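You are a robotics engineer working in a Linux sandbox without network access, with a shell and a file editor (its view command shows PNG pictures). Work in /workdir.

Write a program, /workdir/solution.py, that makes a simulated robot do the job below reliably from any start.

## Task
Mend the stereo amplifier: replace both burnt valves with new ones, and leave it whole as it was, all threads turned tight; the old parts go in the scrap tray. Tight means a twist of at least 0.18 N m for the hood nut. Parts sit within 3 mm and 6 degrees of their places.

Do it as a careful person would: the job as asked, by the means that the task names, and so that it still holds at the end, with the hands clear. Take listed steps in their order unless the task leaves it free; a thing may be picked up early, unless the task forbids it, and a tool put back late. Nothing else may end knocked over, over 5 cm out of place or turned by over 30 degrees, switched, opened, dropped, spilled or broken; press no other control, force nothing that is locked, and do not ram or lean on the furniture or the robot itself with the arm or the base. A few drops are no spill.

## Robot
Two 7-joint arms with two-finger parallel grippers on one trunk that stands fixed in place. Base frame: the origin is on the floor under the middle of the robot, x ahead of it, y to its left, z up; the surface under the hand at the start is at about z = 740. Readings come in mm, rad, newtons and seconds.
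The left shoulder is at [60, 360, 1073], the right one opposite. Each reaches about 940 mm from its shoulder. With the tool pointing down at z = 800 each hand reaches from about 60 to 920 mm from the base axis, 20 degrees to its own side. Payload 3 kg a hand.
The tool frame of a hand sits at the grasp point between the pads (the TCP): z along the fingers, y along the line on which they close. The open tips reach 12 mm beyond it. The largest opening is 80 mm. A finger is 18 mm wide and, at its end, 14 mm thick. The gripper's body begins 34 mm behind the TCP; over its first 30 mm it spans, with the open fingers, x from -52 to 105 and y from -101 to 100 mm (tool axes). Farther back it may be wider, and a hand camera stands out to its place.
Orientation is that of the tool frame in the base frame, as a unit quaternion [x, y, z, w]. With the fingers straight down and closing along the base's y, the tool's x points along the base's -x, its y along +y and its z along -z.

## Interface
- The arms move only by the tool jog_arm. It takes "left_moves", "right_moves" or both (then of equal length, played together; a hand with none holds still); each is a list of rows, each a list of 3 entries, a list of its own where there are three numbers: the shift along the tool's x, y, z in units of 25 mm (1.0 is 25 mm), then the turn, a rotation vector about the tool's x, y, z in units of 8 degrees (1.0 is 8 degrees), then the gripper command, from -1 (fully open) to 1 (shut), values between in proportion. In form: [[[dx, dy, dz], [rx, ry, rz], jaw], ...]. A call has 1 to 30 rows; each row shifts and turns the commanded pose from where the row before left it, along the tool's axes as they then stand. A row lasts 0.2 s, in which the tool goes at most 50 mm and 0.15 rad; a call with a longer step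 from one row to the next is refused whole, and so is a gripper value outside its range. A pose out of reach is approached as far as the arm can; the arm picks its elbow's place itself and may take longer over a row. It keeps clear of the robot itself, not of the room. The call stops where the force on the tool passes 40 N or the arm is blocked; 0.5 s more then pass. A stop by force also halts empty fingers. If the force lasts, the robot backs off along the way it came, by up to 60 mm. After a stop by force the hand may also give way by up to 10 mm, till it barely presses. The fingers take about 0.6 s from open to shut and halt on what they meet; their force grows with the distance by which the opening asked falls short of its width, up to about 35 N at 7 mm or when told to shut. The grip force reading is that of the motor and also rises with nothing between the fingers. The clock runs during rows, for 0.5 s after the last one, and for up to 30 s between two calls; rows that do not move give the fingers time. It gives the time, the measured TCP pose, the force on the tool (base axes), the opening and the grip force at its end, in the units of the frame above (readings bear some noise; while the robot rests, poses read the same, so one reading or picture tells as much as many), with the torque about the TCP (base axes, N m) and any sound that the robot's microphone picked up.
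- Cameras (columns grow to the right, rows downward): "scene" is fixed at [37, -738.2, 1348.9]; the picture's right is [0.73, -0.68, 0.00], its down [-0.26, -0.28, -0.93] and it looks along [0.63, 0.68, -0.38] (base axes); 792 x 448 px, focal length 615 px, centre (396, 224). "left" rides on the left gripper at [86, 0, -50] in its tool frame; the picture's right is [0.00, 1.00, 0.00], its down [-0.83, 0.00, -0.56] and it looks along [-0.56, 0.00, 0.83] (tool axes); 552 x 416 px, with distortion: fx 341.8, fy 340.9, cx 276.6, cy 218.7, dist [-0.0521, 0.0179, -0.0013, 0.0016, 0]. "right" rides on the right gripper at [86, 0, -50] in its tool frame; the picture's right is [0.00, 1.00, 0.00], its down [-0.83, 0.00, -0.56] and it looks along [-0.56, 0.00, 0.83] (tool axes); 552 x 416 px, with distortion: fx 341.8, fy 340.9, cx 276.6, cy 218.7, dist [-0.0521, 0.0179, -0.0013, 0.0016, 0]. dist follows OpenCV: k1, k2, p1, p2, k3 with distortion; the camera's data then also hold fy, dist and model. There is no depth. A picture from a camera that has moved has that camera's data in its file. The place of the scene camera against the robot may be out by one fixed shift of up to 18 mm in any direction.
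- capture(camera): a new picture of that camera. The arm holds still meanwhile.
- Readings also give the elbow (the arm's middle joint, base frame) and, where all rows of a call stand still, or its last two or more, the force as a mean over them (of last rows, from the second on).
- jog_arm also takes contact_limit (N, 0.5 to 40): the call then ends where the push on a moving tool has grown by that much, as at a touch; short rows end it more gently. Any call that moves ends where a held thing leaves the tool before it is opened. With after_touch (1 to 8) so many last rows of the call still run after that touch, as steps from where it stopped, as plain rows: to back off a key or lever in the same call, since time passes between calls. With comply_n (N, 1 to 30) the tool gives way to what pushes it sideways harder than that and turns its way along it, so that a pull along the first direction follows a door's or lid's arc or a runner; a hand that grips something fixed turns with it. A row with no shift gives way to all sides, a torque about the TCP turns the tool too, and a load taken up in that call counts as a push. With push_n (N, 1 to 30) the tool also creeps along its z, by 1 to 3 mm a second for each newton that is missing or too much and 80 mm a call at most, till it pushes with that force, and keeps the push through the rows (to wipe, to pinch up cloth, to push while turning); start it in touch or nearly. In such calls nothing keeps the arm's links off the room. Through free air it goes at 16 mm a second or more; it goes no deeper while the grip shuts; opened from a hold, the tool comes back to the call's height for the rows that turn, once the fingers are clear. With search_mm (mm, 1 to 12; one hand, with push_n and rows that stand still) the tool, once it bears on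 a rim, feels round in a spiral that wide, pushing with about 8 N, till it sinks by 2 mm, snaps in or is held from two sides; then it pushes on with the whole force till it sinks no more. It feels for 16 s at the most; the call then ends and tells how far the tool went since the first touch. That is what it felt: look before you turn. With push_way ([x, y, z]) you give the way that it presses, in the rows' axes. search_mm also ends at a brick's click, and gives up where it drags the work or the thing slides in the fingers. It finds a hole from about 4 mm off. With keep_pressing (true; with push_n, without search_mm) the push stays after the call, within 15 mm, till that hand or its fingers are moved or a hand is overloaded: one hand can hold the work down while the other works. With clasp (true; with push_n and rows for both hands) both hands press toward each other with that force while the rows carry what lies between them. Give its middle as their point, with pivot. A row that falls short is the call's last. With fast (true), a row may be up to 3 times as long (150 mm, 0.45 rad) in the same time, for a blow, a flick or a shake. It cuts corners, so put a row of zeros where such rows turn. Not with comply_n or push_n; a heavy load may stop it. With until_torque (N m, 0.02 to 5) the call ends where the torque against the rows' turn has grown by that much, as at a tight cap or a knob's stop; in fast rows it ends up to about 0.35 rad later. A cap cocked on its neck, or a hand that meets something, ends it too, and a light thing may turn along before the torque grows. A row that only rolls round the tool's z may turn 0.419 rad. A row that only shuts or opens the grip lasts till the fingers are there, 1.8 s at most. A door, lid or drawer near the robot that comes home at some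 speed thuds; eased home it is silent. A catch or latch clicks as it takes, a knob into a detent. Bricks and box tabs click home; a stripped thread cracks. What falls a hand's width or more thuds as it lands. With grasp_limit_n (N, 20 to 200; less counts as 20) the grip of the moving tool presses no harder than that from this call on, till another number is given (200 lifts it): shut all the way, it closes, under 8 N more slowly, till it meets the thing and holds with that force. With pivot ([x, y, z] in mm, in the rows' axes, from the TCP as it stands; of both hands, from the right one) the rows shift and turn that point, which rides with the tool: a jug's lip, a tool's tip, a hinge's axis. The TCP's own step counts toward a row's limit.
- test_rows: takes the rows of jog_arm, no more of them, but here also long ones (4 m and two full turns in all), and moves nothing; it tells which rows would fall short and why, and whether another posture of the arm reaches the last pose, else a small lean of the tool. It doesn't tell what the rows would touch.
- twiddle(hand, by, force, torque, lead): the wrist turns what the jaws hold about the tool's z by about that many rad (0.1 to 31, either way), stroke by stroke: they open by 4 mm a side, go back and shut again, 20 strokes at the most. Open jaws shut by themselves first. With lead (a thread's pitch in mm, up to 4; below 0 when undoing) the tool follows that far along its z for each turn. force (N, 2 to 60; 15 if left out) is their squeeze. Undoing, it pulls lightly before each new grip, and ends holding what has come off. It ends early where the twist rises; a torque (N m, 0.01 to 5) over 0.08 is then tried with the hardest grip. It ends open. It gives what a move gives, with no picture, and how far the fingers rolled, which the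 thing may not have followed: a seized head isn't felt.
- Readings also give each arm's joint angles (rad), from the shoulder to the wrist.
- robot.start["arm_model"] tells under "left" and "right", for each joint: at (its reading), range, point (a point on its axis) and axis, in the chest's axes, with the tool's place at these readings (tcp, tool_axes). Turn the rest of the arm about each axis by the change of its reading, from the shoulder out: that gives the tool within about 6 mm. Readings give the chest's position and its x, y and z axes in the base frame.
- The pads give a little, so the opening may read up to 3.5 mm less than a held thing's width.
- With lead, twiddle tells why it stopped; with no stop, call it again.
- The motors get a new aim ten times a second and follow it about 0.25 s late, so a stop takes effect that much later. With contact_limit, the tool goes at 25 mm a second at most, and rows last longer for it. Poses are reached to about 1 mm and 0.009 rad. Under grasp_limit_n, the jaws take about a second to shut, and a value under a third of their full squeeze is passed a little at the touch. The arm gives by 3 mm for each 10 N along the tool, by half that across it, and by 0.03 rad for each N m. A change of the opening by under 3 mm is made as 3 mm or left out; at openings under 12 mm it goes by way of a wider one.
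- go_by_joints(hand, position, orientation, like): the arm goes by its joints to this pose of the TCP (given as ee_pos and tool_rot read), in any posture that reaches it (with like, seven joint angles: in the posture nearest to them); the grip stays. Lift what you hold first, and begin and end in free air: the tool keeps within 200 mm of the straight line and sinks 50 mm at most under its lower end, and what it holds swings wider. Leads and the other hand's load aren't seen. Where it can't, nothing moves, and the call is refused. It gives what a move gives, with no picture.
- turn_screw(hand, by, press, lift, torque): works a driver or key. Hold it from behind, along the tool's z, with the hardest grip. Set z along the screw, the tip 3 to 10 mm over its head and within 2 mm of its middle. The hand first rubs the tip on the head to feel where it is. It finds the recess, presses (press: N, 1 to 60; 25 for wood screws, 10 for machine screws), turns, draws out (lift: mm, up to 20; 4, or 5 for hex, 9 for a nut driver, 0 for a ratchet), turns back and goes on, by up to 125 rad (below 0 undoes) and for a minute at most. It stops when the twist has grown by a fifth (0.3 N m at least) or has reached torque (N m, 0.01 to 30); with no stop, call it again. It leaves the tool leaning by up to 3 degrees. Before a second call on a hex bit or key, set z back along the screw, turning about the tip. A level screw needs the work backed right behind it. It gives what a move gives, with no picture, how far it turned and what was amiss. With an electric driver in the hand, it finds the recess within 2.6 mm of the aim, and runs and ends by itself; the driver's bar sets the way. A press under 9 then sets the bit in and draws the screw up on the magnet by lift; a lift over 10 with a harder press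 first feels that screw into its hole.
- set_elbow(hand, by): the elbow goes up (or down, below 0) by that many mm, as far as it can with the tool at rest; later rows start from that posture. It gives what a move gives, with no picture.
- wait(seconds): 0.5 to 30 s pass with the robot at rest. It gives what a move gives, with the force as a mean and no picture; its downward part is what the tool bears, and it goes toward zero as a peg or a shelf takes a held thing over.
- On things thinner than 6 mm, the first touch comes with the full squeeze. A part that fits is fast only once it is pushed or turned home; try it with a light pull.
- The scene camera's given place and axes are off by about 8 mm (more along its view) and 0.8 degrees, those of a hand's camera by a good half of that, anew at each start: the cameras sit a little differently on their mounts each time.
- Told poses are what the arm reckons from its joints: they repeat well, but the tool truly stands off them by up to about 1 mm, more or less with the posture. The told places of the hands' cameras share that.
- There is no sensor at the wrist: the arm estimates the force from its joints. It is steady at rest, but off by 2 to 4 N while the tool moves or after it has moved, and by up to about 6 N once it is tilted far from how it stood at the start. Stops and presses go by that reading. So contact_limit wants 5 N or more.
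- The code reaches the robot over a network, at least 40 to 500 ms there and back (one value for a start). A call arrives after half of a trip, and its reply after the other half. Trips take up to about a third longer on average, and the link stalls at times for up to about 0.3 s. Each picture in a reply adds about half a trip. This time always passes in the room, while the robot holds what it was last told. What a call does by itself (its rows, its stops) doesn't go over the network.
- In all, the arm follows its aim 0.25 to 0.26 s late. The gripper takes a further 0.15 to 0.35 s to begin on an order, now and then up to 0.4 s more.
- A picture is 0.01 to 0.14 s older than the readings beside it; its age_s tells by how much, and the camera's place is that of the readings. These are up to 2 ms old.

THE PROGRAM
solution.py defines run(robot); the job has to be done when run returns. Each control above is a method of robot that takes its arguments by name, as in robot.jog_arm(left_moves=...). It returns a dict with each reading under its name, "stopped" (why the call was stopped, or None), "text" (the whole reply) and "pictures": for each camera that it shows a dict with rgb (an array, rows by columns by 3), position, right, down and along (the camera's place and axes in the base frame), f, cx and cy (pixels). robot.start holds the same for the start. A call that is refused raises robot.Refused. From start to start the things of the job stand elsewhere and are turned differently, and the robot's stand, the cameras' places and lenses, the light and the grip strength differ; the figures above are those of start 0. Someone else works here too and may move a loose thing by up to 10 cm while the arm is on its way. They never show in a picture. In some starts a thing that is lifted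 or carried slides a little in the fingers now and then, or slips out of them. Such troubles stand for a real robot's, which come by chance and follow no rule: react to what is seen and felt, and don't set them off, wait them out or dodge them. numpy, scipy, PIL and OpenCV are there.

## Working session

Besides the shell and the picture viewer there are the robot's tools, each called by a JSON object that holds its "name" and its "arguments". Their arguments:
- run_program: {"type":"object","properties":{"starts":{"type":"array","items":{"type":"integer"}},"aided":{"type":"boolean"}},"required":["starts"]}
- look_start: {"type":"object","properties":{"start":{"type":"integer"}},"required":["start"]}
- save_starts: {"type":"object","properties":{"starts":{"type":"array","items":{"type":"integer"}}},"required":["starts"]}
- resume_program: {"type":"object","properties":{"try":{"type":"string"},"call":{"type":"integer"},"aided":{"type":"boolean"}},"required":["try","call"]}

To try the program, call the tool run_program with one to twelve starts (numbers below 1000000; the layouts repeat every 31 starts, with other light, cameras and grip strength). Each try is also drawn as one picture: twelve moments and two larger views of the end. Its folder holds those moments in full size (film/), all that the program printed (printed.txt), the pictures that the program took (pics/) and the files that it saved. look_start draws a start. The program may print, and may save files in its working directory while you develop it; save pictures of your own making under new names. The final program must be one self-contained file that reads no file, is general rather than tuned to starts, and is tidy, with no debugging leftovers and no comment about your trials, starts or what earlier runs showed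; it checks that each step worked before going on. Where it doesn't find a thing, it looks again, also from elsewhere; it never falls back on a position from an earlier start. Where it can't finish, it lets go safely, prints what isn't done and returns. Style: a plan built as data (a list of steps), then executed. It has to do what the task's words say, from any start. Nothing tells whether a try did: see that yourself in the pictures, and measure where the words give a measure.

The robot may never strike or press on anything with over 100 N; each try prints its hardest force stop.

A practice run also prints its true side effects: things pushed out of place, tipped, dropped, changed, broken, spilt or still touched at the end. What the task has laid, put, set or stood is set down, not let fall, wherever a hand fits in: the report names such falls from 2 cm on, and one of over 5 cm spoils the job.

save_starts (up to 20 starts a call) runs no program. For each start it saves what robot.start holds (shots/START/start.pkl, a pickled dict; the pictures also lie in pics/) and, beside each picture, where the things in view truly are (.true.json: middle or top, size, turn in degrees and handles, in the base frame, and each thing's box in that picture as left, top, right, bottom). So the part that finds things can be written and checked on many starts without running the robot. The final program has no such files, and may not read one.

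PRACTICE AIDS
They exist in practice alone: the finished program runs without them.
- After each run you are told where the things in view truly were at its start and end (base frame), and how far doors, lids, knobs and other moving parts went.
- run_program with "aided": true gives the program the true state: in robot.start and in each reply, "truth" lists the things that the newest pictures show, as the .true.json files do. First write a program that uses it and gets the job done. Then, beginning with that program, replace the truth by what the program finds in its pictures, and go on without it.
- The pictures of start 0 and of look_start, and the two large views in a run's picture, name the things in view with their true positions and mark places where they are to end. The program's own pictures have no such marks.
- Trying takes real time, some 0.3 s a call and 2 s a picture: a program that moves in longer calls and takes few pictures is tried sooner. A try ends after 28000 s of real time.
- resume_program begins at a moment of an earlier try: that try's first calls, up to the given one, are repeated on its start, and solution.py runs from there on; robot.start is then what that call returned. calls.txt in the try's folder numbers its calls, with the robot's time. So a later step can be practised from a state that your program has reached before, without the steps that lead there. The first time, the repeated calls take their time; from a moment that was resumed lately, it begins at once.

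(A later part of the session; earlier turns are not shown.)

{"name": "run_program", "arguments": {"starts": [229,230,231,235,237,243,246,248,249,256], "aided": true}}

```text
start 229: the program ran to its end; ended at 1046 s after 414 calls; force stops 0; side effects: none; picture: runs/040_start229/film.png
truly, at the start (base frame, mm): valve hood middle [654.0, 52.0, 862.0], turned -90.0 degrees; new valve middle [714.0, 345.0, 764.0], turned -86.0 degrees; new valve middle [747.0, 247.0, 764.0], turned -162.0 degrees; hood nut middle [654.0, 52.0, 881.0], turned -90.0 degrees; burnt valve middle [654.0, 94.0, 834.0], turned -90.0 degrees; burnt valve middle [654.0, 10.0, 834.0], turned -90.0 degrees; scrap top [679.0, -228.0, 752.0], turned -90.0 degrees; scrap tray middle [679.0, -228.0, 765.0], turned -90.0 degrees; valve holder middle [669.0, 312.0, 758.0], turned -90.0 degrees
truly, at the end (base frame, mm): valve hood middle [654.0, 53.0, 862.0], turned -90.0 degrees; new valve middle [654.0, 94.0, 834.0], turned 102.0 degrees; new valve middle [654.0, 10.0, 834.0], turned -72.0 degrees; hood nut middle [654.0, 52.0, 881.0], turned -165.0 degrees; burnt valve middle [683.0, -191.0, 768.0], turned -83.0 degrees; burnt valve middle [682.0, -253.0, 768.0], turned 81.0 degrees; scrap top [679.0, -228.0, 752.0], turned -90.0 degrees
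truly, parts that move: teal mailer right front ear turns from 90 (shut) to 0 (open) degrees: -0 at the start, -0 to -0 on the way, -0 at the end
[1046] The amplifier is mended.
robot 1046 s, real 1766 s, cpu 128 s, 414 calls, 46 looks

start 230: the program ran to its end; ended at 1086 s after 409 calls; force stops 0; side effects: none; picture: runs/040_start230/film.png
truly, at the start (base frame, mm): valve hood middle [504.0, -48.0, 862.0], turned -90.0 degrees; new valve middle [555.0, 308.0, 764.0], turned -147.0 degrees; new valve middle [450.0, 152.0, 764.0], turned -42.0 degrees; hood nut middle [504.0, -48.0, 881.0], turned -90.0 degrees; burnt valve middle [504.0, -6.0, 834.0], turned -90.0 degrees; burnt valve middle [504.0, -90.0, 834.0], turned -90.0 degrees; scrap top [529.0, -328.0, 752.0], turned -90.0 degrees; valve holder middle [519.0, 212.0, 758.0], turned -90.0 degrees; scrap tray middle [529.0, -328.0, 765.0], turned -90.0 degrees; stereo amplifier middle [532.0, -48.0, 817.0], turned -90.0 degrees; kit board middle [559.0, -48.0, 744.0], turned -90.0 degrees
truly, at the end (base frame, mm): valve hood middle [504.0, -49.0, 862.0], turned -90.0 degrees; new valve middle [504.0, -6.0, 834.0], turned 55.0 degrees; new valve middle [504.0, -90.0, 834.0], turned -97.0 degrees; hood nut middle [504.0, -48.0, 881.0], turned -103.0 degrees; burnt valve middle [529.0, -307.0, 768.0], turned 86.0 degrees; burnt valve middle [527.0, -353.0, 768.0], turned 84.0 degrees; scrap top [529.0, -328.0, 752.0], turned -90.0 degrees
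truly, parts that move: teal mailer right front ear turns from 90 (shut) to 0 (open) degrees: -0 at the start, -0 to -0 on the way, -0 at the end; teal mailer front wall turns from 90 (shut) to 0 (open) degrees: 0 at the start, 0 to 0 on the way, 0 at the end
[1086] The amplifier is mended.
robot 1086 s, real 2007 s, cpu 149 s, 409 calls, 49 looks

start 231: the program ran to its end; ended at 1131 s after 414 calls; force stops 0; side effects: none; picture: runs/040_start231/film.png
truly, at the start (base frame, mm): valve hood middle [604.0, 52.0, 862.0], turned -90.0 degrees; new valve middle [504.0, 289.0, 761.0], turned 138.0 degrees; new valve middle [683.0, 254.0, 763.0], turned 179.0 degrees; hood nut middle [604.0, 52.0, 881.0], turned -90.0 degrees; burnt valve middle [604.0, 94.0, 834.0], turned -90.0 degrees; burnt valve middle [604.0, 10.0, 834.0], turned -90.0 degrees; scrap top [629.0, -228.0, 752.0], turned -90.0 degrees; valve holder middle [619.0, 312.0, 758.0], turned -90.0 degrees; stereo amplifier middle [632.0, 52.0, 817.0], turned -90.0 degrees; scrap tray middle [629.0, -228.0, 765.0], turned -90.0 degrees; kit board middle [659.0, 52.0, 744.0], turned -90.0 degrees
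truly, at the end (base frame, mm): valve hood middle [604.0, 52.0, 862.0], turned -90.0 degrees; new valve middle [604.0, 10.0, 834.0], turned -61.0 degrees; new valve middle [604.0, 94.0, 834.0], turned 78.0 degrees; hood nut middle [604.0, 52.0, 881.0], turned -142.0 degrees; burnt valve middle [629.0, -204.0, 768.0], turned -86.0 degrees; burnt valve middle [630.0, -255.0, 768.0], turned 80.0 degrees; scrap top [629.0, -228.0, 752.0], turned -90.0 degrees
truly, parts that move: teal mailer right front ear turns from 90 (shut) to 0 (open) degrees: -0 at the start, -0 to -0 on the way, -0 at the end; teal mailer front wall turns from 90 (shut) to 0 (open) degrees: 0 at the start, 0 to 0 on the way, 0 at the end
[779] While trying to put the hood back on: the hood slipped out of the fingers.
[1131] The amplifier is mended.
robot 1131 s, real 1950 s, cpu 120 s, 414 calls, 49 looks

start 235: the program ran to its end; ended at 952 s after 375 calls; force stops 0; side effects: none; picture: runs/040_start235/film.png
truly, at the start (base frame, mm): valve hood middle [499.0, -426.0, 862.0], turned -135.0 degrees; new valve middle [698.0, -148.0, 763.0], turned 112.0 degrees; new valve middle [639.0, -310.0, 763.0], turned -140.0 degrees; hood nut middle [499.0, -426.0, 881.0], turned -135.0 degrees; burnt valve middle [529.0, -396.0, 834.0], turned -135.0 degrees; burnt valve middle [470.0, -455.0, 834.0], turned -135.0 degrees; scrap top [319.0, -641.0, 752.0], turned -135.0 degrees; stereo amplifier middle [519.0, -446.0, 817.0], turned -135.0 degrees; scrap tray middle [319.0, -641.0, 765.0], turned -135.0 degrees
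truly, at the end (base frame, mm): valve hood middle [500.0, -425.0, 862.0], turned -135.0 degrees; new valve middle [470.0, -455.0, 834.0], turned 109.0 degrees; new valve middle [529.0, -396.0, 834.0], turned 87.0 degrees; hood nut middle [499.0, -426.0, 881.0], turned 62.0 degrees; burnt valve middle [336.0, -625.0, 768.0], turned 41.0 degrees; burnt valve middle [302.0, -663.0, 768.0], turned 31.0 degrees; scrap top [319.0, -641.0, 752.0], turned -135.0 degrees
truly, parts that move: teal mailer right front ear turns from 90 (shut) to 0 (open) degrees: -0 at the start, -0 to -0 on the way, -0 at the end; teal mailer front wall turns from 90 (shut) to 0 (open) degrees: 0 at the start, 0 to 0 on the way, 0 at the end; teal mailer left front ear turns from 90 (shut) to 0 (open) degrees: -0 at the start, -0 to -0 on the way, -0 at the end
[952] The amplifier is mended.
robot 952 s, real 1676 s, cpu 137 s, 375 calls, 45 looks

start 237: the program ran to its end; ended at 1015 s after 413 calls; force stops 0; side effects: none; picture: runs/040_start237/film.png
truly, at the start (base frame, mm): valve hood middle [754.0, 2.0, 862.0], turned -90.0 degrees; new valve middle [788.0, 332.0, 764.0], turned 177.0 degrees; new valve middle [808.0, 205.0, 764.0], turned 59.0 degrees; hood nut middle [754.0, 2.0, 881.0], turned -90.0 degrees; burnt valve middle [754.0, 44.0, 834.0], turned -90.0 degrees; burnt valve middle [754.0, -40.0, 834.0], turned -90.0 degrees; scrap top [779.0, -278.0, 752.0], turned -90.0 degrees
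truly, at the end (base frame, mm): valve hood middle [754.0, 2.0, 862.0], turned -90.0 degrees; new valve middle [754.0, -40.0, 834.0], turned 153.0 degrees; new valve middle [754.0, 44.0, 834.0], turned 79.0 degrees; hood nut middle [754.0, 2.0, 881.0], turned 176.0 degrees; burnt valve middle [744.0, -281.0, 768.0], turned -1.0 degrees; burnt valve middle [781.0, -266.0, 768.0], turned 169.0 degrees; scrap top [779.0, -278.0, 752.0], turned -90.0 degrees
truly, parts that move: teal mailer right front ear turns from 90 (shut) to 0 (open) degrees: -0 at the start, -0 to -0 on the way, -0 at the end; teal mailer right outer wall turns from 90 (shut) to 0 (open) degrees: 0 at the start, 0 to 0 on the way, 0 at the end; teal mailer front wall turns from 90 (shut) to 0 (open) degrees: 0 at the start, 0 to 0 on the way, 0 at the end
[1015] The amplifier is mended.
robot 1015 s, real 1915 s, cpu 167 s, 413 calls, 52 looks

start 243: the program ran to its end; ended at 970 s after 401 calls; force stops 0; side effects: none; picture: runs/040_start243/film.png
truly, at the start (base frame, mm): valve hood middle [754.0, 52.0, 862.0], turned -90.0 degrees; new valve middle [704.0, 379.0, 764.0], turned -68.0 degrees; new valve middle [781.0, 223.0, 764.0], turned -34.0 degrees; hood nut middle [754.0, 52.0, 881.0], turned -90.0 degrees; burnt valve middle [754.0, 94.0, 834.0], turned -90.0 degrees; burnt valve middle [754.0, 10.0, 834.0], turned -90.0 degrees; scrap top [779.0, -228.0, 752.0], turned -90.0 degrees; valve holder middle [769.0, 312.0, 758.0], turned -90.0 degrees; scrap tray middle [779.0, -228.0, 765.0], turned -90.0 degrees; stereo amplifier middle [782.0, 52.0, 817.0], turned -90.0 degrees
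truly, at the end (base frame, mm): valve hood middle [754.0, 52.0, 862.0], turned -90.0 degrees; new valve middle [754.0, 10.0, 834.0], turned -109.0 degrees; new valve middle [754.0, 94.0, 834.0], turned 33.0 degrees; hood nut middle [754.0, 52.0, 881.0], turned 3.0 degrees; burnt valve middle [745.0, -231.0, 768.0], turned -1.0 degrees; burnt valve middle [780.0, -216.0, 768.0], turned 171.0 degrees; scrap top [779.0, -228.0, 752.0], turned -90.0 degrees
truly, parts that move: teal mailer front wall turns from 90 (shut) to 0 (open) degrees: 0 at the start, 0 to 0 on the way, 0 at the end
[970] The amplifier is mended.
robot 970 s, real 1624 s, cpu 144 s, 401 calls, 48 looks

start 246: the program ran to its end; ended at 928 s after 372 calls; force stops 0; side effects: none; picture: runs/040_start246/film.png
truly, at the start (base frame, mm): valve hood middle [604.0, 52.0, 862.0], turned -90.0 degrees; new valve middle [667.0, 383.0, 767.0], turned 43.0 degrees; new valve middle [567.0, 222.0, 764.0], turned -178.0 degrees; hood nut middle [604.0, 52.0, 881.0], turned -90.0 degrees; burnt valve middle [604.0, 94.0, 834.0], turned -90.0 degrees; burnt valve middle [604.0, 10.0, 834.0], turned -90.0 degrees; scrap top [629.0, -228.0, 752.0], turned -90.0 degrees; scrap tray middle [629.0, -228.0, 765.0], turned -90.0 degrees; valve holder middle [619.0, 312.0, 758.0], turned -90.0 degrees; stereo amplifier middle [632.0, 52.0, 817.0], turned -90.0 degrees; kit board middle [659.0, 52.0, 744.0], turned -90.0 degrees
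truly, at the end (base frame, mm): valve hood middle [604.0, 51.0, 862.0], turned -90.0 degrees; new valve middle [604.0, 94.0, 834.0], turned 78.0 degrees; new valve middle [604.0, 10.0, 834.0], turned -95.0 degrees; hood nut middle [604.0, 52.0, 881.0], turned -132.0 degrees; burnt valve middle [627.0, -192.0, 768.0], turned -84.0 degrees; burnt valve middle [632.0, -253.0, 768.0], turned 81.0 degrees; scrap top [629.0, -228.0, 752.0], turned -90.0 degrees
truly, parts that move: teal mailer front wall turns from 90 (shut) to 0 (open) degrees: 0 at the start, 0 to 0 on the way, 0 at the end
[928] The amplifier is mended.
robot 928 s, real 1565 s, cpu 108 s, 372 calls, 44 looks

start 248: the program ran to its end; ended at 1058 s after 405 calls; force stops 0; side effects: none; picture: runs/040_start248/film.png
truly, at the start (base frame, mm): valve hood middle [754.0, 52.0, 862.0], turned -90.0 degrees; new valve middle [816.0, 355.0, 763.0], turned 1.0 degrees; new valve middle [847.0, 253.0, 763.0], turned 138.0 degrees; hood nut middle [754.0, 52.0, 881.0], turned -90.0 degrees; burnt valve middle [754.0, 94.0, 834.0], turned -90.0 degrees; burnt valve middle [754.0, 10.0, 834.0], turned -90.0 degrees; scrap top [779.0, -228.0, 752.0], turned -90.0 degrees
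truly, at the end (base frame, mm): valve hood middle [755.0, 52.0, 862.0], turned -90.0 degrees; new valve middle [754.0, 10.0, 834.0], turned -64.0 degrees; new valve middle [754.0, 94.0, 834.0], turned 78.0 degrees; hood nut middle [754.0, 52.0, 881.0], turned -25.0 degrees; burnt valve middle [744.0, -236.0, 768.0], turned -2.0 degrees; burnt valve middle [779.0, -218.0, 768.0], turned 172.0 degrees; scrap top [779.0, -228.0, 752.0], turned -90.0 degrees
truly, parts that move: teal mailer right front ear turns from 90 (shut) to 0 (open) degrees: -0 at the start, -0 to -0 on the way, -0 at the end; teal mailer front wall turns from 90 (shut) to 0 (open) degrees: 0 at the start, 0 to 0 on the way, 0 at the end
[1058] The amplifier is mended.
robot 1058 s, real 1906 s, cpu 147 s, 405 calls, 47 looks

start 249: the program ran to its end; ended at 966 s after 372 calls; force stops 0; side effects: none; picture: runs/040_start249/film.png
truly, at the start (base frame, mm): valve hood middle [654.0, -98.0, 862.0], turned -90.0 degrees; new valve middle [738.0, 219.0, 764.0], turned 84.0 degrees; new valve middle [666.0, 72.0, 777.0], turned 6.0 degrees; hood nut middle [654.0, -98.0, 881.0], turned -90.0 degrees; burnt valve middle [654.0, -56.0, 834.0], turned -90.0 degrees; burnt valve middle [654.0, -140.0, 834.0], turned -90.0 degrees; scrap top [679.0, -378.0, 752.0], turned -90.0 degrees; valve holder middle [669.0, 162.0, 758.0], turned -90.0 degrees; stereo amplifier middle [682.0, -98.0, 817.0], turned -90.0 degrees; scrap tray middle [679.0, -378.0, 765.0], turned -90.0 degrees; kit board middle [709.0, -98.0, 744.0], turned -90.0 degrees
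truly, at the end (base frame, mm): valve hood middle [654.0, -99.0, 862.0], turned -90.0 degrees; new valve middle [654.0, -140.0, 834.0], turned -93.0 degrees; new valve middle [654.0, -56.0, 834.0], turned -27.0 degrees; hood nut middle [654.0, -98.0, 881.0], turned -118.0 degrees; burnt valve middle [678.0, -414.0, 768.0], turned -91.0 degrees; burnt valve middle [685.0, -355.0, 768.0], turned 82.0 degrees; scrap top [679.0, -378.0, 752.0], turned -90.0 degrees
[966] The amplifier is mended.
robot 966 s, real 1727 s, cpu 164 s, 372 calls, 44 looks

start 256: the program ran to its end; ended at 1127 s after 468 calls; force stops 0; side effects: none; picture: runs/040_start256/film.png
truly, at the start (base frame, mm): valve hood middle [704.0, 2.0, 862.0], turned -90.0 degrees; new valve middle [714.0, 338.0, 764.0], turned 10.0 degrees; new valve middle [719.0, 234.0, 798.0], turned -90.0 degrees; hood nut middle [704.0, 2.0, 881.0], turned -90.0 degrees; burnt valve middle [704.0, 44.0, 834.0], turned -90.0 degrees; burnt valve middle [704.0, -40.0, 834.0], turned -90.0 degrees; scrap top [729.0, -278.0, 752.0], turned -90.0 degrees; scrap tray middle [729.0, -278.0, 765.0], turned -90.0 degrees; stereo amplifier middle [732.0, 2.0, 817.0], turned -90.0 degrees; valve holder middle [719.0, 262.0, 758.0], turned -90.0 degrees
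truly, at the end (base frame, mm): valve hood middle [705.0, 3.0, 862.0], turned -90.0 degrees; new valve middle [704.0, 44.0, 834.0], turned 78.0 degrees; new valve middle [704.0, -40.0, 834.0], turned 67.0 degrees; hood nut middle [704.0, 2.0, 881.0], turned -151.0 degrees; burnt valve middle [739.0, -233.0, 768.0], turned -88.0 degrees; burnt valve middle [726.0, -313.0, 768.0], turned 85.0 degrees; scrap top [729.0, -278.0, 752.0], turned -90.0 degrees
truly, parts that move: teal mailer right front ear turns from 90 (shut) to 0 (open) degrees: -0 at the start, -0 to -0 on the way, -0 at the end; teal mailer right outer wall turns from 90 (shut) to 0 (open) degrees: 0 at the start, 0 to 0 on the way, 0 at the end; teal mailer right inner wall turns from 90 (shut) to 0 (open) degrees: 0 at the start, 0 to 0 on the way, 0 at the end; teal mailer front wall turns from 90 (shut) to 0 (open) degrees: 0 at the start, 0 to 0 on the way, 0 at the end; teal mailer left outer wall turns from 90 (shut) to 0 (open) degrees: 0 at the start, 0 to 0 on the way, 0 at the end; teal mailer left inner wall turns from 90 (shut) to 0 (open) degrees: 0 at the start, 0 to 0 on the way, 0 at the end; teal mailer left front ear turns from 90 (shut) to 0 (open) degrees: -0 at the start, -0 to -0 on the way, -0 at the end
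[1127] The amplifier is mended.
robot 1127 s, real 1857 s, cpu 160 s, 468 calls, 63 looks
```

```bash
cd /workdir && ls && wc -l parts/*.py && cat dev/mk.sh && cat dev/brief.sh
```

```text
dev
parts
parts_020
parts_029
parts_034
parts_035
parts_039
pics
runs
shots
solution.py
solution_036.py
start0
v
  149 parts/10_geom.py
  139 parts/20_shapes.py
   76 parts/25_kinds.py
  235 parts/30_vision.py
  135 parts/40_hand.py
  264 parts/45_plan.py
  294 parts/50_job.py
  422 parts/60_steps.py
 1714 total
#!/bin/sh
cd /workdir
if [ "$1" = final ]; then cat parts/*.py > solution.py; else cat parts/*.py dev/wrap.py > solution.py; fi
if [ -f "$1" ]; then python -c "import pickle;print('_RESUME =',pickle.load(open('$1','rb')))" >> solution.py; fi
if [ -n "$2" ]; then cat "$2" >> solution.py; fi
python -c "exec(open('solution.py').read().replace(\"open('log.txt', 'w')\",'None'))" && wc -l solution.py
#!/bin/sh
# short view of a log: brief.sh run [from [to]]
awk -v a=${2:-0} -v b=${3:-99999} '$1>=a && $1<=b' /workdir/runs/$1/log.txt | grep -v "settle\|  look \|approach -> True\|lifted\|seated" | sed -e "s/ (true tilt/ (t/; s/{'[a-z]*_moves': /{/; s/stopped in row \([0-9]*\) ([a-z]* hand): /@\1 /; s/the force on the tool changed.*/TOUCH/; s/; the commanded pose.*|/ |/; s/ q \[[^]]*\]//; s/  */ /g" | cut -c1-${W:-170}
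```

```bash
cd /workdir && W=190 sh dev/brief.sh 040_start256 | head -220
```

```text
 0.0 STEP find the amplifier #0
 0.0 bench [755.4 3.4 744. ] tilt 0.0 yaw 0.1 | amplifier [729.3 2.4 817. ] tilt 0.0 yaw 1.9 ERR [-2.7 0.4 0. ] (t 0 yaw -90.0)
 13.1 #5 set_elbow {'hand': 'right', 'by': 200} [ 330.2 -480.3 1229.1] F [ 0.3 -0.3 0.4] w 71.0 | None | 
 30.2 fit 0.88/1020 0.94/270
 30.2 fit 0.87/1020 0.94/270
 30.2 calibrated left True [-0.6 1.3 -5.5] [-0.7 -0.1 0. ] bias [0. 0. 0.] amplifier [731.5 3.1 818.2] tilt 0.0 yaw 0.0 ERR [-0.5 1.1 1.2] (t 0 yaw -90.0)
 30.2 STEP look over the left end of the mat #20
 45.5 bench [756.7 2.5 745.2] tilt 0.0 yaw -0.4 ERR [-2.3 0.5 1.2] (t 0 yaw -90.0) | amplifier [731.5 3.1 818.2] tilt 0.0 yaw 0.0 ERR [-0.5 1.1 1.2] (true tilt 0 yaw -90.0)
 45.5 sight 0.00 tray none
 45.5 NOT SEEN tray none 
 45.5 sight 0.95 holder [718.6 263.1 757.9] tilt 0.0 yaw 0.1 ERR [-0.4 1.1 -0.1] (t 0 yaw -90.0)
 45.5 seen holder [718.6 263.1 757.9] tilt 0.0 yaw 0.1 ERR [-0.4 1.1 -0.1] (t 0 yaw -90.0) 
 45.5 sight 1.00 new valve [714. 339.1 763.6] tilt 92.0 dir 10 ERR [ 0. 1.1 -0.4] (t 92 yaw 10.0)
 45.5 seen new valve [714. 339.1 763.6] tilt 92.0 dir 10 ERR [ 0. 1.1 -0.4] (t 92 yaw 10.0) 
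 45.5 sight 0.68 new valve [718.5 234.9 796.4] tilt 0.0 dir 71 ERR [-0.5 0.9 -1.6] (t 0 yaw -90.0)
 45.5 NOT SEEN new valve none 
 45.5 STEP look over the right end of the mat #30
 82.4 fit 0.82/997 0.94/231
 82.4 fit 0.82/998 0.94/231
 82.4 calibrated right True [-3. 4.7 7.3] [-0. 0.2 -0.7] bias [-0.7 1.1 1.2] amplifier [731.5 3.1 818.2] tilt 0.0 yaw 0.1 ERR [-0.5 1.1 1.2] (t 0 yaw -90.0)
 97.6 bench [758.1 2.8 745.2] tilt 0.0 yaw -0.1 ERR [-0.9 0.8 1.2] (t 0 yaw -90.0) | amplifier [731.5 3.1 818.2] tilt 0.0 yaw 0.1 ERR [-0.5 1.1 1.2] (true tilt 0 yaw -90.0)
 97.6 sight 1.10 tray [ 728.5 -276.9 765.6] tilt 0.0 yaw 0.2 ERR [-0.5 1.1 0.6] (t 0 yaw -90.0)
 97.6 seen tray [ 728.5 -276.9 765.6] tilt 0.0 yaw 0.2 ERR [-0.5 1.1 0.6] (t 0 yaw -90.0) 
 97.6 sight 0.46 new valve [592.9 -90. 754.6] tilt 92.0 dir -88 ERR [-126.1 -324. -43.4] (t 0 yaw -90.0)
 97.6 NOT SEEN new valve none 
 97.6 STEP find the scrap tray and the new valves #60
 97.6 FIND new valve none
 123.5 sight 0.78 new valve [718.8 235. 797.2] tilt 0.0 dir 139 ERR [-0.2 1. -0.8] (t 0 yaw -90.0)
 136.3 sight 0.77 new valve [718.9 235.3 796.5] tilt 0.0 dir 129 ERR [-0.1 1.3 -1.5] (t 0 yaw -90.0)
 150.9 sight 0.71 new valve [718.8 234.8 797. ] tilt 0.0 dir 71 ERR [-0.2 0.8 -1. ] (t 0 yaw -90.0)
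 164.5 sight 0.53 new valve [724.5 283.9 783.4] tilt 92.0 dir 89 ERR [ 5.5 49.9 -14.6] (t 0 yaw -90.0)
 174.8 sight 0.30 new valve [768.2 502.4 766.4] tilt 53.6 dir -86 ERR [ 54.2 164.4 2.4] (t 92 yaw 10.0)
 188.8 sight 0.04 new valve [ 593.3 -100.8 735.3] tilt 122.4 dir -90 ERR [-125.7 -334.8 -62.7] (t 0 yaw -90.0)
 199.8 sight 0.30 new valve [782.8 68. 874.9] tilt 92.0 dir 90 ERR [ 63.8 -166. 76.9] (t 0 yaw -90.0)
 211.6 #133 set_elbow {'hand': 'left', 'by': 200} [ 331.7 478.2 1227.9] F [-0.1 0.1 -0.9] w 50.0 | None | 
 215.7 #136 set_elbow {'hand': 'right', 'by': 200} [ 488.1 -319.2 1106.9] F [ 0.7 -0.7 0.8] w 50.0 | None | 
 224.2 #142 set_elbow {'hand': 'right', 'by': 200} [ 682.4 -205.8 1000.1] F [ 0.3 0.6 -0.5] w 50.0 | None | 
 227.6 sight 0.41 new valve [782.4 -52.3 898.3] tilt 8.5 dir -178 ERR [ 63.4 -286.3 100.3] (t 0 yaw -90.0)
 239.5 sight 0.48 new valve [779.6 -66.5 882.6] tilt 36.5 dir -148 ERR [ 60.6 -300.5 84.6] (t 0 yaw -90.0)
 252.7 sight 0.25 new valve [ 842.2 -449.9 756.4] tilt 92.0 dir 104 ERR [ 123.2 -683.9 -41.6] (t 0 yaw -90.0)
 252.7 seen new valve [718.8 235. 797.2] tilt 0.0 dir 139 ERR [-0.2 1. -0.8] (t 0 yaw -90.0) 
 252.7 STEP unscrew the hood nut and set it aside #164
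 252.7 approach right nut [703.5 3.1 882.2] tilt 0.0 dir 98 ERR [-0.5 1.1 1.2] (t 0 yaw -90.0) lean 0 cost 0.1 [0. 0. 7.5]
 263.9 seen amplifier [731.3 3. 818.2] tilt 0.0 yaw 0.1 ERR [-0.7 1. 1.2] (t 0 yaw -90.0) moved 0.2 mm 0.0 deg
 263.9 seen nut [703.2 2.6 882.6] tilt 0.0 dir 97 ERR [-0.8 0.6 1.6] (t 0 yaw -90.0) moved 0.5 mm 0.0 deg
 268.7 #172 jog_arm {10, 'contact_limit': 8} [702.6 1.2 891.5] F [-0.1 0. 1.6] w 47.0 | None | 
 335.7 #173 twiddle {'hand': 'right', 'by': -31, 'force': 25, 'lead': np.float64(-1.0)} [703.5 1.4 893.4] F [0.9 0. 0.7] w 39.6 | None | -15.359
 337.7 approach right nut [703.2 2.6 885. ] tilt 0.0 dir 97 ERR [-0.8 0.6 2. ] (t 0 yaw 77.0) lean 0 cost 0.0 [0. 0. 7.5]
 348.0 seen amplifier [731.3 3.2 818.1] tilt 0.0 yaw 0.1 ERR [-0.7 1.2 1.1] (t 0 yaw -90.0) moved 0.2 mm 0.0 deg
 348.0 seen nut [703.3 2.8 885. ] tilt 0.0 dir 93 ERR [-0.7 0.8 2. ] (t 0 yaw 77.0) moved 0.1 mm 0.0 deg
 352.9 #183 jog_arm {10, 'contact_limit': 8} [703.7 2. 890.3] F [ 0.5 -1.2 1.7] w 47.6 | None | 
 420.3 #184 twiddle {'hand': 'right', 'by': -31, 'force': 25, 'lead': np.float64(-1.0)} [703.5 1.7 892.1] F [ 0. -0.5 0.1] w 41.4 | None | -15.359
 422.2 approach right nut [703.3 2.8 887.5] tilt 0.0 dir 93 ERR [-0.7 0.8 1.5] (t 0 yaw -123.0) lean 0 cost 0.0 [0. 0. 7.5]
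 432.4 seen amplifier [731.2 3.2 818.4] tilt 0.0 yaw 0.1 ERR [-0.8 1.2 1.4] (t 0 yaw -90.0) moved 0.3 mm 0.0 deg
 432.4 seen nut [703.1 2.7 887.9] tilt 0.0 dir 92 ERR [-0.9 0.7 1.9] (t 0 yaw -123.0) moved 0.2 mm 0.0 deg
 437.4 #194 jog_arm {10, 'contact_limit': 8} [703.3 2. 892.6] F [ 0.1 -0.2 1.3] w 48.4 | None | 
 475.6 #195 twiddle {'hand': 'right', 'by': -31, 'force': 25, 'lead': np.float64(-1.0)} [703.7 1.9 898.9] F [-0.3 0.8 -0.2] w 24.7 | it has come off its thread and is still held | -9.076
 477.0 shut on 24.6
 478.9 hover right [ 637.4 -365. 757.2] cost 2.8
 492.2 seen nut [ 637.4 -365.4 801.6] tilt 0.5 dir -180 ERR [-1.6 0.6 2.6] (t 0 yaw -155.0) moved 0.8 mm 0.5 deg
 494.0 hover -> [ 0.4 0.6 -0.5] 0.5 deg
 498.2 #208 jog_arm {12, 'contact_limit': 5} [ 638.3 -366.1 763. ] F [1. 0. 1.9] w 24.6 | @12 TOUCH
 499.2 release nut [ 637.3 -365. 759.2] tilt 0.1 dir 10 ERR [-1.7 1. 2.2] (t 1 yaw -155.0) w 24.6
 503.7 seen nut [ 636.7 -365.5 759.3] tilt 0.0 dir -146 ERR [-2.3 0.5 3.3] (t 0 yaw -155.0) moved 0.8 mm 0.1 deg
 503.7 STEP take off the hood and set it aside #213
 503.7 approach left hood [703.2 3.2 863.9] tilt 0.0 yaw 0.1 ERR [-0.8 1.2 1.9] (t 0 yaw -90.0) lean 0 cost 1.3 [ 0. 0. -7.]
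 524.2 seen amplifier [731.2 3.2 818. ] tilt 0.0 yaw 0.0 ERR [-0.8 1.2 1. ] (t 0 yaw -90.0) moved 0.4 mm 0.1 deg
 524.2 seen hood [703.2 3.2 863.7] tilt 0.0 yaw 0.0 ERR [-0.8 1.2 1.7] (t 0 yaw -90.0) moved 0.2 mm 0.0 deg
 529.0 #226 jog_arm {10, 'contact_limit': 8} [705.3 1. 866.7] F [ 0. -0.9 -0.1] w 66.0 | None | 
 530.9 shut on 43.9
 532.6 hover left [638.7 371. 770.2] cost 5.7
 542.3 seen hood [637.2 370.8 803.6] tilt 0.1 yaw 134.8 ERR [-0.8 0.8 1.6] (t 0 yaw 45.0) moved 0.2 mm 0.4 deg
 544.1 hover -> [ 0.8 0.7 -0.1] 0.3 deg
 548.4 #238 jog_arm {12, 'contact_limit': 5} [641.4 370.9 762.6] F [-0.2 -0.1 -2.1] w 43.9 | @12 TOUCH
 549.3 release hood [639.3 370.7 760.4] tilt 0.1 yaw 134.8 ERR [-0.7 0.7 1.4] (t 0 yaw 45.0) w 43.9
 554.2 seen hood [639.3 370.9 759.5] tilt 0.2 yaw 134.7 ERR [-0.7 0.9 1.5] (t 0 yaw 45.0) moved 0.9 mm 0.2 deg
 554.2 STEP put the right burnt valve in the scrap tray #243
 554.2 approach right burnt valve [703.2 -38.8 835. ] tilt 0.0 dir 95 ERR [-0.8 1.2 1. ] (t 0 yaw -90.0) lean 45 cost 0.5 [ 0. 0. 14.]
 585.1 #247 set_elbow {'hand': 'left', 'by': 200} [ 330.7 479. 1229.9] F [ 0.4 -0.5 -3.1] w 49.9 | None | 
 595.9 seen amplifier [729.8 5. 818. ] tilt 0.0 yaw 0.4 ERR [-2.2 3. 1. ] (t 0 yaw -90.0) moved 2.1 mm 0.4 deg
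 595.9 seen burnt valve [702.2 -37.2 835.3] tilt 0.0 dir 96 ERR [-1.8 2.8 1.3] (t 0 yaw -90.0) moved 0.3 mm 0.0 deg
 600.7 #257 jog_arm {10, 'contact_limit': 8} [703.1 -38.6 848.2] F [-1.4 0. -1.4] w 49.6 | None | 
 602.1 shut on 27.8
 603.8 #259 jog_arm {5} [703.3 -39.1 891.6] F [-0.9 -0.6 -0.4] w 27.8 | None | pop 
 603.8 hover right [ 724.2 -312.9 776.9] cost 2.7
 611.8 seen burnt valve [ 724. -312.7 821.7] tilt 63.8 dir 1 ERR [-1. 1.3 1.7] (t 64 yaw 137.0) moved 1.0 mm 0.1 deg
 611.8 seen tray [ 727.5 -276.7 767.3] tilt 0.0 yaw -0.1 ERR [-1.5 1.3 2.3] (t 0 yaw -90.0) moved 2.0 mm 0.4 deg
 614.2 hover -> [-0.6 0.2 1.2] 0.4 deg
 618.4 #268 jog_arm {12, 'contact_limit': 5} [ 737.1 -314.2 784.8] F [0.3 0. 0.2] w 27.8 | @11 TOUCH
 619.3 release burnt valve [ 723.4 -312.5 781.3] tilt 63.9 dir 0 ERR [-0.6 1.5 1.3] (t 64 yaw 136.0) w 27.8
 622.5 review [ 727.5 -276.7 769.8]
 633.3 seen tray [ 728.3 -276.7 765.7] tilt 0.0 yaw 0.2 ERR [-0.7 1.3 0.7] (t 0 yaw -90.0) moved 1.8 mm 0.3 deg
 633.3 seen nut [ 637.7 -365. 756.5] tilt 0.0 dir -146 ERR [-1.3 1. 0.5] (t 0 yaw -155.0) moved 3.1 mm 0.0 deg
 633.3 sight 1.00 burnt valve [ 725. -312.4 768.2] tilt 92.0 dir 0 ERR [-1. 0.6 0.2] (t 92 yaw 85.0)
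 633.3 seen burnt valve [ 725. -312.4 768.2] tilt 92.0 dir 0 ERR [-1. 0.6 0.2] (t 92 yaw 85.0) moved 13.3 mm 28.1 deg
 633.3 STEP put the left burnt valve in the scrap tray #280
 633.3 approach right burnt valve [701.5 46.8 835. ] tilt 0.0 dir 96 ERR [-2.5 2.8 1. ] (t 0 yaw -90.0) lean 30 cost 1.0 [ 0. 0. 14.]
 655.4 #284 set_elbow {'hand': 'right', 'by': 200} [676.9 52.3 914.9] F [-0.1 -0.9 -0.5] w 37.8 | None | 
 659.2 seen amplifier [731.9 3.4 819. ] tilt 0.0 yaw -0.1 ERR [-0.1 1.4 2. ] (t 0 yaw -90.0) moved 2.7 mm 0.5 deg
 659.2 seen burnt valve [704. 45.6 836.1] tilt 0.0 dir 97 ERR [0. 1.6 2.1] (t 0 yaw -90.0) moved 0.2 mm 0.0 deg
 664.1 #290 jog_arm {10, 'contact_limit': 8} [704.2 43.7 847.4] F [ 0.1 -0.8 -0.5] w 32.8 | None | 
 665.4 shut on 27.8
 667.2 #292 jog_arm {5} [704.4 44.6 890.9] F [ 0.3 -0.5 -0.3] w 27.8 | None | pop 
 667.2 hover right [ 717.9 -240.7 786. ] cost 4.2
 674.5 seen burnt valve [ 718.4 -243.1 827.6] tilt 52.4 dir 0 ERR [-0.6 0.9 0.6] (t 50 yaw -80.0) moved 0.7 mm 2.1 deg
 674.5 seen tray [ 728.4 -276.4 767.1] tilt 0.0 yaw 0.1 ERR [-0.6 1.6 2.1] (t 0 yaw -90.0) moved 1.4 mm 0.1 deg
 677.1 hover -> [-1.3 0.4 2.6] 2.1 deg
 681.4 #301 jog_arm {12, 'contact_limit': 5} [ 728.2 -241.5 792.8] F [-0.2 -0.3 5.2] w 27.8 | None | 
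 682.3 release burnt valve [ 719. -240. 784.6] tilt 50.0 dir 0 ERR [0. 1. 0.6] (t 48 yaw -80.0) w 27.8
 685.5 review [ 728.4 -276.4 769.6]
 696.0 seen tray [ 728.2 -276.8 765.5] tilt 0.0 yaw 0.2 ERR [-0.8 1.2 0.5] (t 0 yaw -90.0) moved 1.7 mm 0.1 deg
 696.0 seen nut [ 637.5 -365.2 756.6] tilt 0.0 dir -146 ERR [-1.5 0.8 0.6] (t 0 yaw -155.0) moved 0.3 mm 0.0 deg
 696.0 sight 0.91 burnt valve [ 737.3 -230.7 767.5] tilt 92.0 dir 3 ERR [-1.7 2.3 0.5] (t 92 yaw -88.0)
 696.0 seen burnt valve [ 737.3 -230.7 767.5] tilt 92.0 dir 3 ERR [-1.7 2.3 0.5] (t 92 yaw -88.0) moved 26.7 mm 42.1 deg
 696.0 seen burnt valve [ 724.8 -312.5 767.8] tilt 92.0 dir 0 ERR [-1.2 0.5 -0.2] (t 92 yaw 85.0) moved 0.4 mm 0.2 deg
 696.0 STEP plug a new valve into the right socket #313
 696.0 approach left new valve [718.8 235. 797.2] tilt 0.0 dir 139 ERR [-0.2 1. -0.8] (t 0 yaw -90.0) lean 30 cost 0.5 [-2. 0. 9.5]
 738.4 seen new valve [717.7 234.3 798.8] tilt 0.0 dir 139 ERR [-1.3 0.3 0.8] (t 0 yaw -90.0) moved 2.0 mm 0.0 deg
 743.6 #325 jog_arm {10, 'contact_limit': 8} [720.5 234.6 807.9] F [-1.6 -0.6 -1.5] w 49.9 | None | 
 744.9 shut on 27.8
 746.6 hover left [703.8 -38.6 836. ] cost 1.1
 755.3 #332 set_elbow {'hand': 'left', 'by': 200} [661.2 -12.8 872.8] F [-1.6 -0.4 -1.3] w 27.8 | None | 
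 758.6 seen new valve [700.6 -39.1 864.7] tilt 0.3 dir 61 ERR [-2.4 0.9 1.7] (t 0 yaw 68.0) moved 1.8 mm 0.3 deg
 758.6 seen amplifier [730.7 3.1 818.1] tilt 0.0 yaw 0.1 ERR [-1.3 1.1 1.1] (t 0 yaw -90.0) moved 1.5 mm 0.2 deg
 760.4 hover -> [ 0.8 0.2 -1.4] 0.4 deg
 761.9 #337 jog_arm {4, 'contact_limit': 6} [703.8 -39. 858.4] F [ 0.2 0.6 -0.2] w 27.8 | None | 
 765.9 #338 jog_arm {5, 'push_n': 28, 'search_mm': 4} [703.3 -40.6 843.6] F [ 0.8 2.2 -1.4] w 27.8 | @5 it sank and bears again, or is held from two sides | snap 
 765.9 release new valve [702.3 -39.4 835.2] tilt 0.5 dir -129 ERR [-1.7 0.6 1.2] (t 0 yaw 67.0) w 27.8
 770.4 seen new valve [704.7 -39. 832.8] tilt 0.8 dir -97 ERR [ 0.7 1. -1.2] (t 0 yaw 67.0) moved 3.4 mm 0.4 deg
 770.4 STEP plug a new valve into the left socket #342
 770.4 move_over new valve 8.4
 770.4 approach left new valve [714. 339.1 763.6] tilt 92.0 dir 10 ERR [ 0. -1.9 -0.4] (t 92 yaw 88.0) lean 90 cost 4.9 [-13. 0. 6.]
 788.5 seen new valve [712.8 342.2 765.7] tilt 92.0 dir 10 ERR [-1.2 1.2 1.7] (t 92 yaw 88.0) moved 4.0 mm 0.5 deg
 793.7 #351 jog_arm {10, 'contact_limit': 8} [720.2 344.3 777.7] F [-0.3 -0.8 -0.1] w 49.8 | None | 
 795.5 shut on 26.6
 797.2 hover left [638.5 243. 764.1] cost 8.4
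 801.8 seen new valve [638.7 242.2 807.8] tilt 92.1 dir 70 ERR [-1.3 0.2 1.8] (t 92 yaw 2.0) moved 1.0 mm 0.3 deg
 803.6 hover -> [0.1 0.4 1.1] 0.4 deg
 807.9 #361 jog_arm {12, 'contact_limit': 5} [643.6 246.8 778.2] F [-1. -1.4 0.3] w 26.6 | @12 TOUCH
 808.8 release new valve [639.2 242.2 765.1] tilt 92.1 dir 70 ERR [-0.8 0.2 1.1] (t 92 yaw 5.0) w 26.6
 813.4 seen new valve [641. 241.5 764.5] tilt 92.0 dir 70 ERR [-1. 0.5 1.5] (t 92 yaw -10.0) moved 2.0 mm 0.4 deg
 813.4 approach left new valve [641. 241.5 764.5] tilt 92.0 dir 70 ERR [-1. 0.5 1.5] (t 92 yaw -10.0) lean 45 cost 1.8 [-4.9 0. 18.9]
 820.5 seen new valve [641.6 240.9 764.4] tilt 92.0 dir 69 ERR [-0.4 -0.1 1.4] (t 92 yaw -10.0) moved 0.9 mm 0.7 deg
 825.6 #373 jog_arm {10, 'contact_limit': 8} [649. 258.7 768.5] F [-2.3 0.3 -1.7] w 41.8 | None | 
 827.0 shut on 27.8
 828.7 hover left [702.6 45.1 835.1] cost 2.3
 839.5 seen new valve [702.8 47.2 863.7] tilt 1.4 dir 70 ERR [-0.2 2.2 1.7] (t 1 yaw 78.0) moved 2.1 mm 0.6 deg
 839.5 seen amplifier [732. 3.6 818.4] tilt 0.0 yaw 0.0 ERR [-0. 1.6 1.4] (t 0 yaw -90.0) moved 1.4 mm 0.0 deg
 841.3 hover -> [ 0.6 -1.2 0.1] 1.0 deg
 842.8 #384 jog_arm {4, 'contact_limit': 6} [705.8 48.7 868.6] F [-1.2 -1.2 -2.5] w 27.8 | None | 
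 847.0 #385 jog_arm {5, 'push_n': 28, 'search_mm': 4} [706.7 49.2 853.5] F [-3. -2.2 0. ] w 27.8 | @5 it sank and bears again, or is held from two sides | snap 
 847.0 release new valve [704.3 47.2 835.5] tilt 1.0 dir 68 ERR [0.3 3.2 1.5] (t 0 yaw 78.0) w 27.8
 851.6 seen new valve [704.5 46.6 834.7] tilt 2.3 dir 67 ERR [0.5 2.6 0.7] (t 0 yaw 78.0) moved 1.0 mm 1.2 deg
 851.6 STEP put the hood back on #389
 851.6 approach left hood [639.3 370.9 759.5] tilt 0.2 yaw 134.7 ERR [-0.7 0.9 1.5] (t 0 yaw 45.0) lean 0 cost 1.1 [ 0. 0. -7.]
 862.8 seen hood [639.3 370.7 759.5] tilt 0.2 yaw 134.7 ERR [-0.7 0.7 1.5] (t 0 yaw 45.0) moved 0.2 mm 0.1 deg
 867.9 #398 jog_arm {10, 'contact_limit': 8} [640.9 368.9 762.6] F [-1. -0.1 0.6] w 65.9 | None | 
 869.7 shut on 43.9
 871.5 hover left [704. 3.6 874.4] cost 2.4
 881.4 seen hood [704.4 4.1 887.2] tilt 0.4 yaw -0.0 ERR [-0.6 1.1 1.2] (t 0 yaw -90.0) moved 0.2 mm 0.2 deg
 881.4 seen amplifier [732. 3.7 818.6] tilt 0.0 yaw 0.3 ERR [0. 1.7 1.6] (t 0 yaw -90.0) moved 0.2 mm 0.3 deg
 883.2 hover -> [-0. 0.1 0.6] 0.6 deg
 886.1 #409 jog_arm {9, 'contact_limit': 5} [705. 3.6 866.9] F [-1.5 -0.3 -0.1] w 43.9 | @9 TOUCH
 886.1 release hood [704.3 4.2 863.8] tilt 0.4 yaw -0.0 ERR [-0.7 1.2 0.8] (t 0 yaw -90.0) w 43.9
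 890.9 seen hood [704.3 4. 863.6] tilt 0.3 yaw 0.0 ERR [-0.7 1. 1.6] (t 0 yaw -90.0) moved 0.3 mm 0.7 deg
 890.9 STEP screw the hood nut on tight #413
 890.9 approach right nut [ 637.5 -365.2 756.6] tilt 0.0 dir -146 ERR [-1.5 0.8 0.6] (t 0 yaw -155.0) lean 0 cost 0.3 [0. 0. 7.5]
 900.5 #418 set_elbow {'hand': 'left', 'by': 200} [ 331.5 478.9 1229.8] F [-0.6 -1.9 -0.2] w 59.9 | None | 
 910.1 seen nut [ 636.4 -365.6 759.4] tilt 0.0 dir -146 ERR [-2.6 0.4 3.4] (t 0 yaw -155.0) moved 3.1 mm 0.0 deg
 915.4 #427 jog_arm {10, 'contact_limit': 8} [ 637.4 -367.2 765.4] F [0.2 0.6 1. ] w 47.8 | None | 
 917.3 shut on 24.4
 919.0 hover right [704. 3.5 888.6] cost 0.3
 929.0 seen nut [705.4 5.9 911.4] tilt 0.7 dir -104 ERR [-0.6 1.9 1.4] (t 0 yaw -127.0) moved 3.3 mm 0.6 deg
 929.0 seen amplifier [732. 4.1 818. ] tilt 0.0 yaw 0.1 ERR [0. 2.1 1. ] (t 0 yaw -90.0) moved 0.8 mm 0.2 deg
 930.9 hover -> [-0.5 -1.2 1.8] 0.5 deg
 933.5 #438 jog_arm {9, 'contact_limit': 5} [703.3 0.7 896. ] F [-0.7 0.4 1.4] w 24.4 | @9 TOUCH
 975.6 #439 twiddle {'hand': 'right', 'by': 12, 'force': 25, 'lead': np.float64(1.0), 'torque': 0.3} [704. 1.5 894.7] F [ 0.7 -0.7 0.8] w 38.6 | None | 12.008
 977.5 approach right nut [703.3 4. 886. ] tilt 0.1 dir -146 ERR [-0.7 2. 1. ] (t 0 yaw -95.0) lean 0 cost 0.0 [0. 0. 7.5]
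 986.6 seen amplifier [732.3 3.9 817.9] tilt 0.0 yaw -0.0 ERR [0.3 1.9 0.9] (t 0 yaw -90.0) moved 0.3 mm 0.2 deg
 986.6 seen nut [703.3 3.1 886.6] tilt 0.1 dir -146 ERR [-0.7 1.1 1.6] (t 0 yaw -95.0) moved 1.1 mm 0.0 deg
 991.5 #448 jog_arm {10, 'contact_limit': 8} [703.2 1.4 894.3] F [ 0.4 -0.3 0.6] w 47.6 | None | 
1058.2 #449 twiddle {'hand': 'right', 'by': 31, 'force': 25, 'lead': np.float64(1.0), 'torque': 0.3} [704. 1.8 892.4] F [-0.4 -0.7 0.6] w 38.5 | None | 18.326
1060.2 approach right nut [703.3 3.1 883.7] tilt 0.1 dir -146 ERR [-0.7 1.1 1.7] (t 0 yaw -61.0) lean 0 cost 0.0 [0. 0. 7.5]
1070.0 seen amplifier [732.2 4. 817.8] tilt 0.0 yaw -0.0 ERR [0.2 2. 0.8] (t 0 yaw -90.0) moved 0.2 mm 0.0 deg
1070.0 seen nut [703.2 2.9 883.8] tilt 0.1 dir -146 ERR [-0.8 0.9 1.8] (t 0 yaw -61.0) moved 0.4 mm 0.0 deg
1074.8 #459 jog_arm {10, 'contact_limit': 8} [703.1 0.6 891.9] F [ 0. -1.3 2. ] w 47.5 | None | 
1114.5 #460 twiddle {'hand': 'right', 'by': 31, 'force': 25, 'lead': np.float64(1.0), 'torque': 0.3} [703.7 1.5 891.7] F [ 0.3 -1.3 0.6] w 40.7 | the twist at the wrist rose to the torque as
1117.8 seen nut [703.1 3.1 883.1] tilt 2.4 dir -176 ERR [-0.9 1.1 2.1] (t 0 yaw -151.0) moved 0.7 mm 2.3 deg
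1117.8 STEP take the hands clear #463
1126.6 #468 set_elbow {'hand': 'right', 'by': 200} [ 330.2 -481.5 1229.2] F [-1.1 0.3 0.7] w 40.7 | None | 
1126.6 PRINT The amplifier is mended.
1126.6 maxrss 371
```

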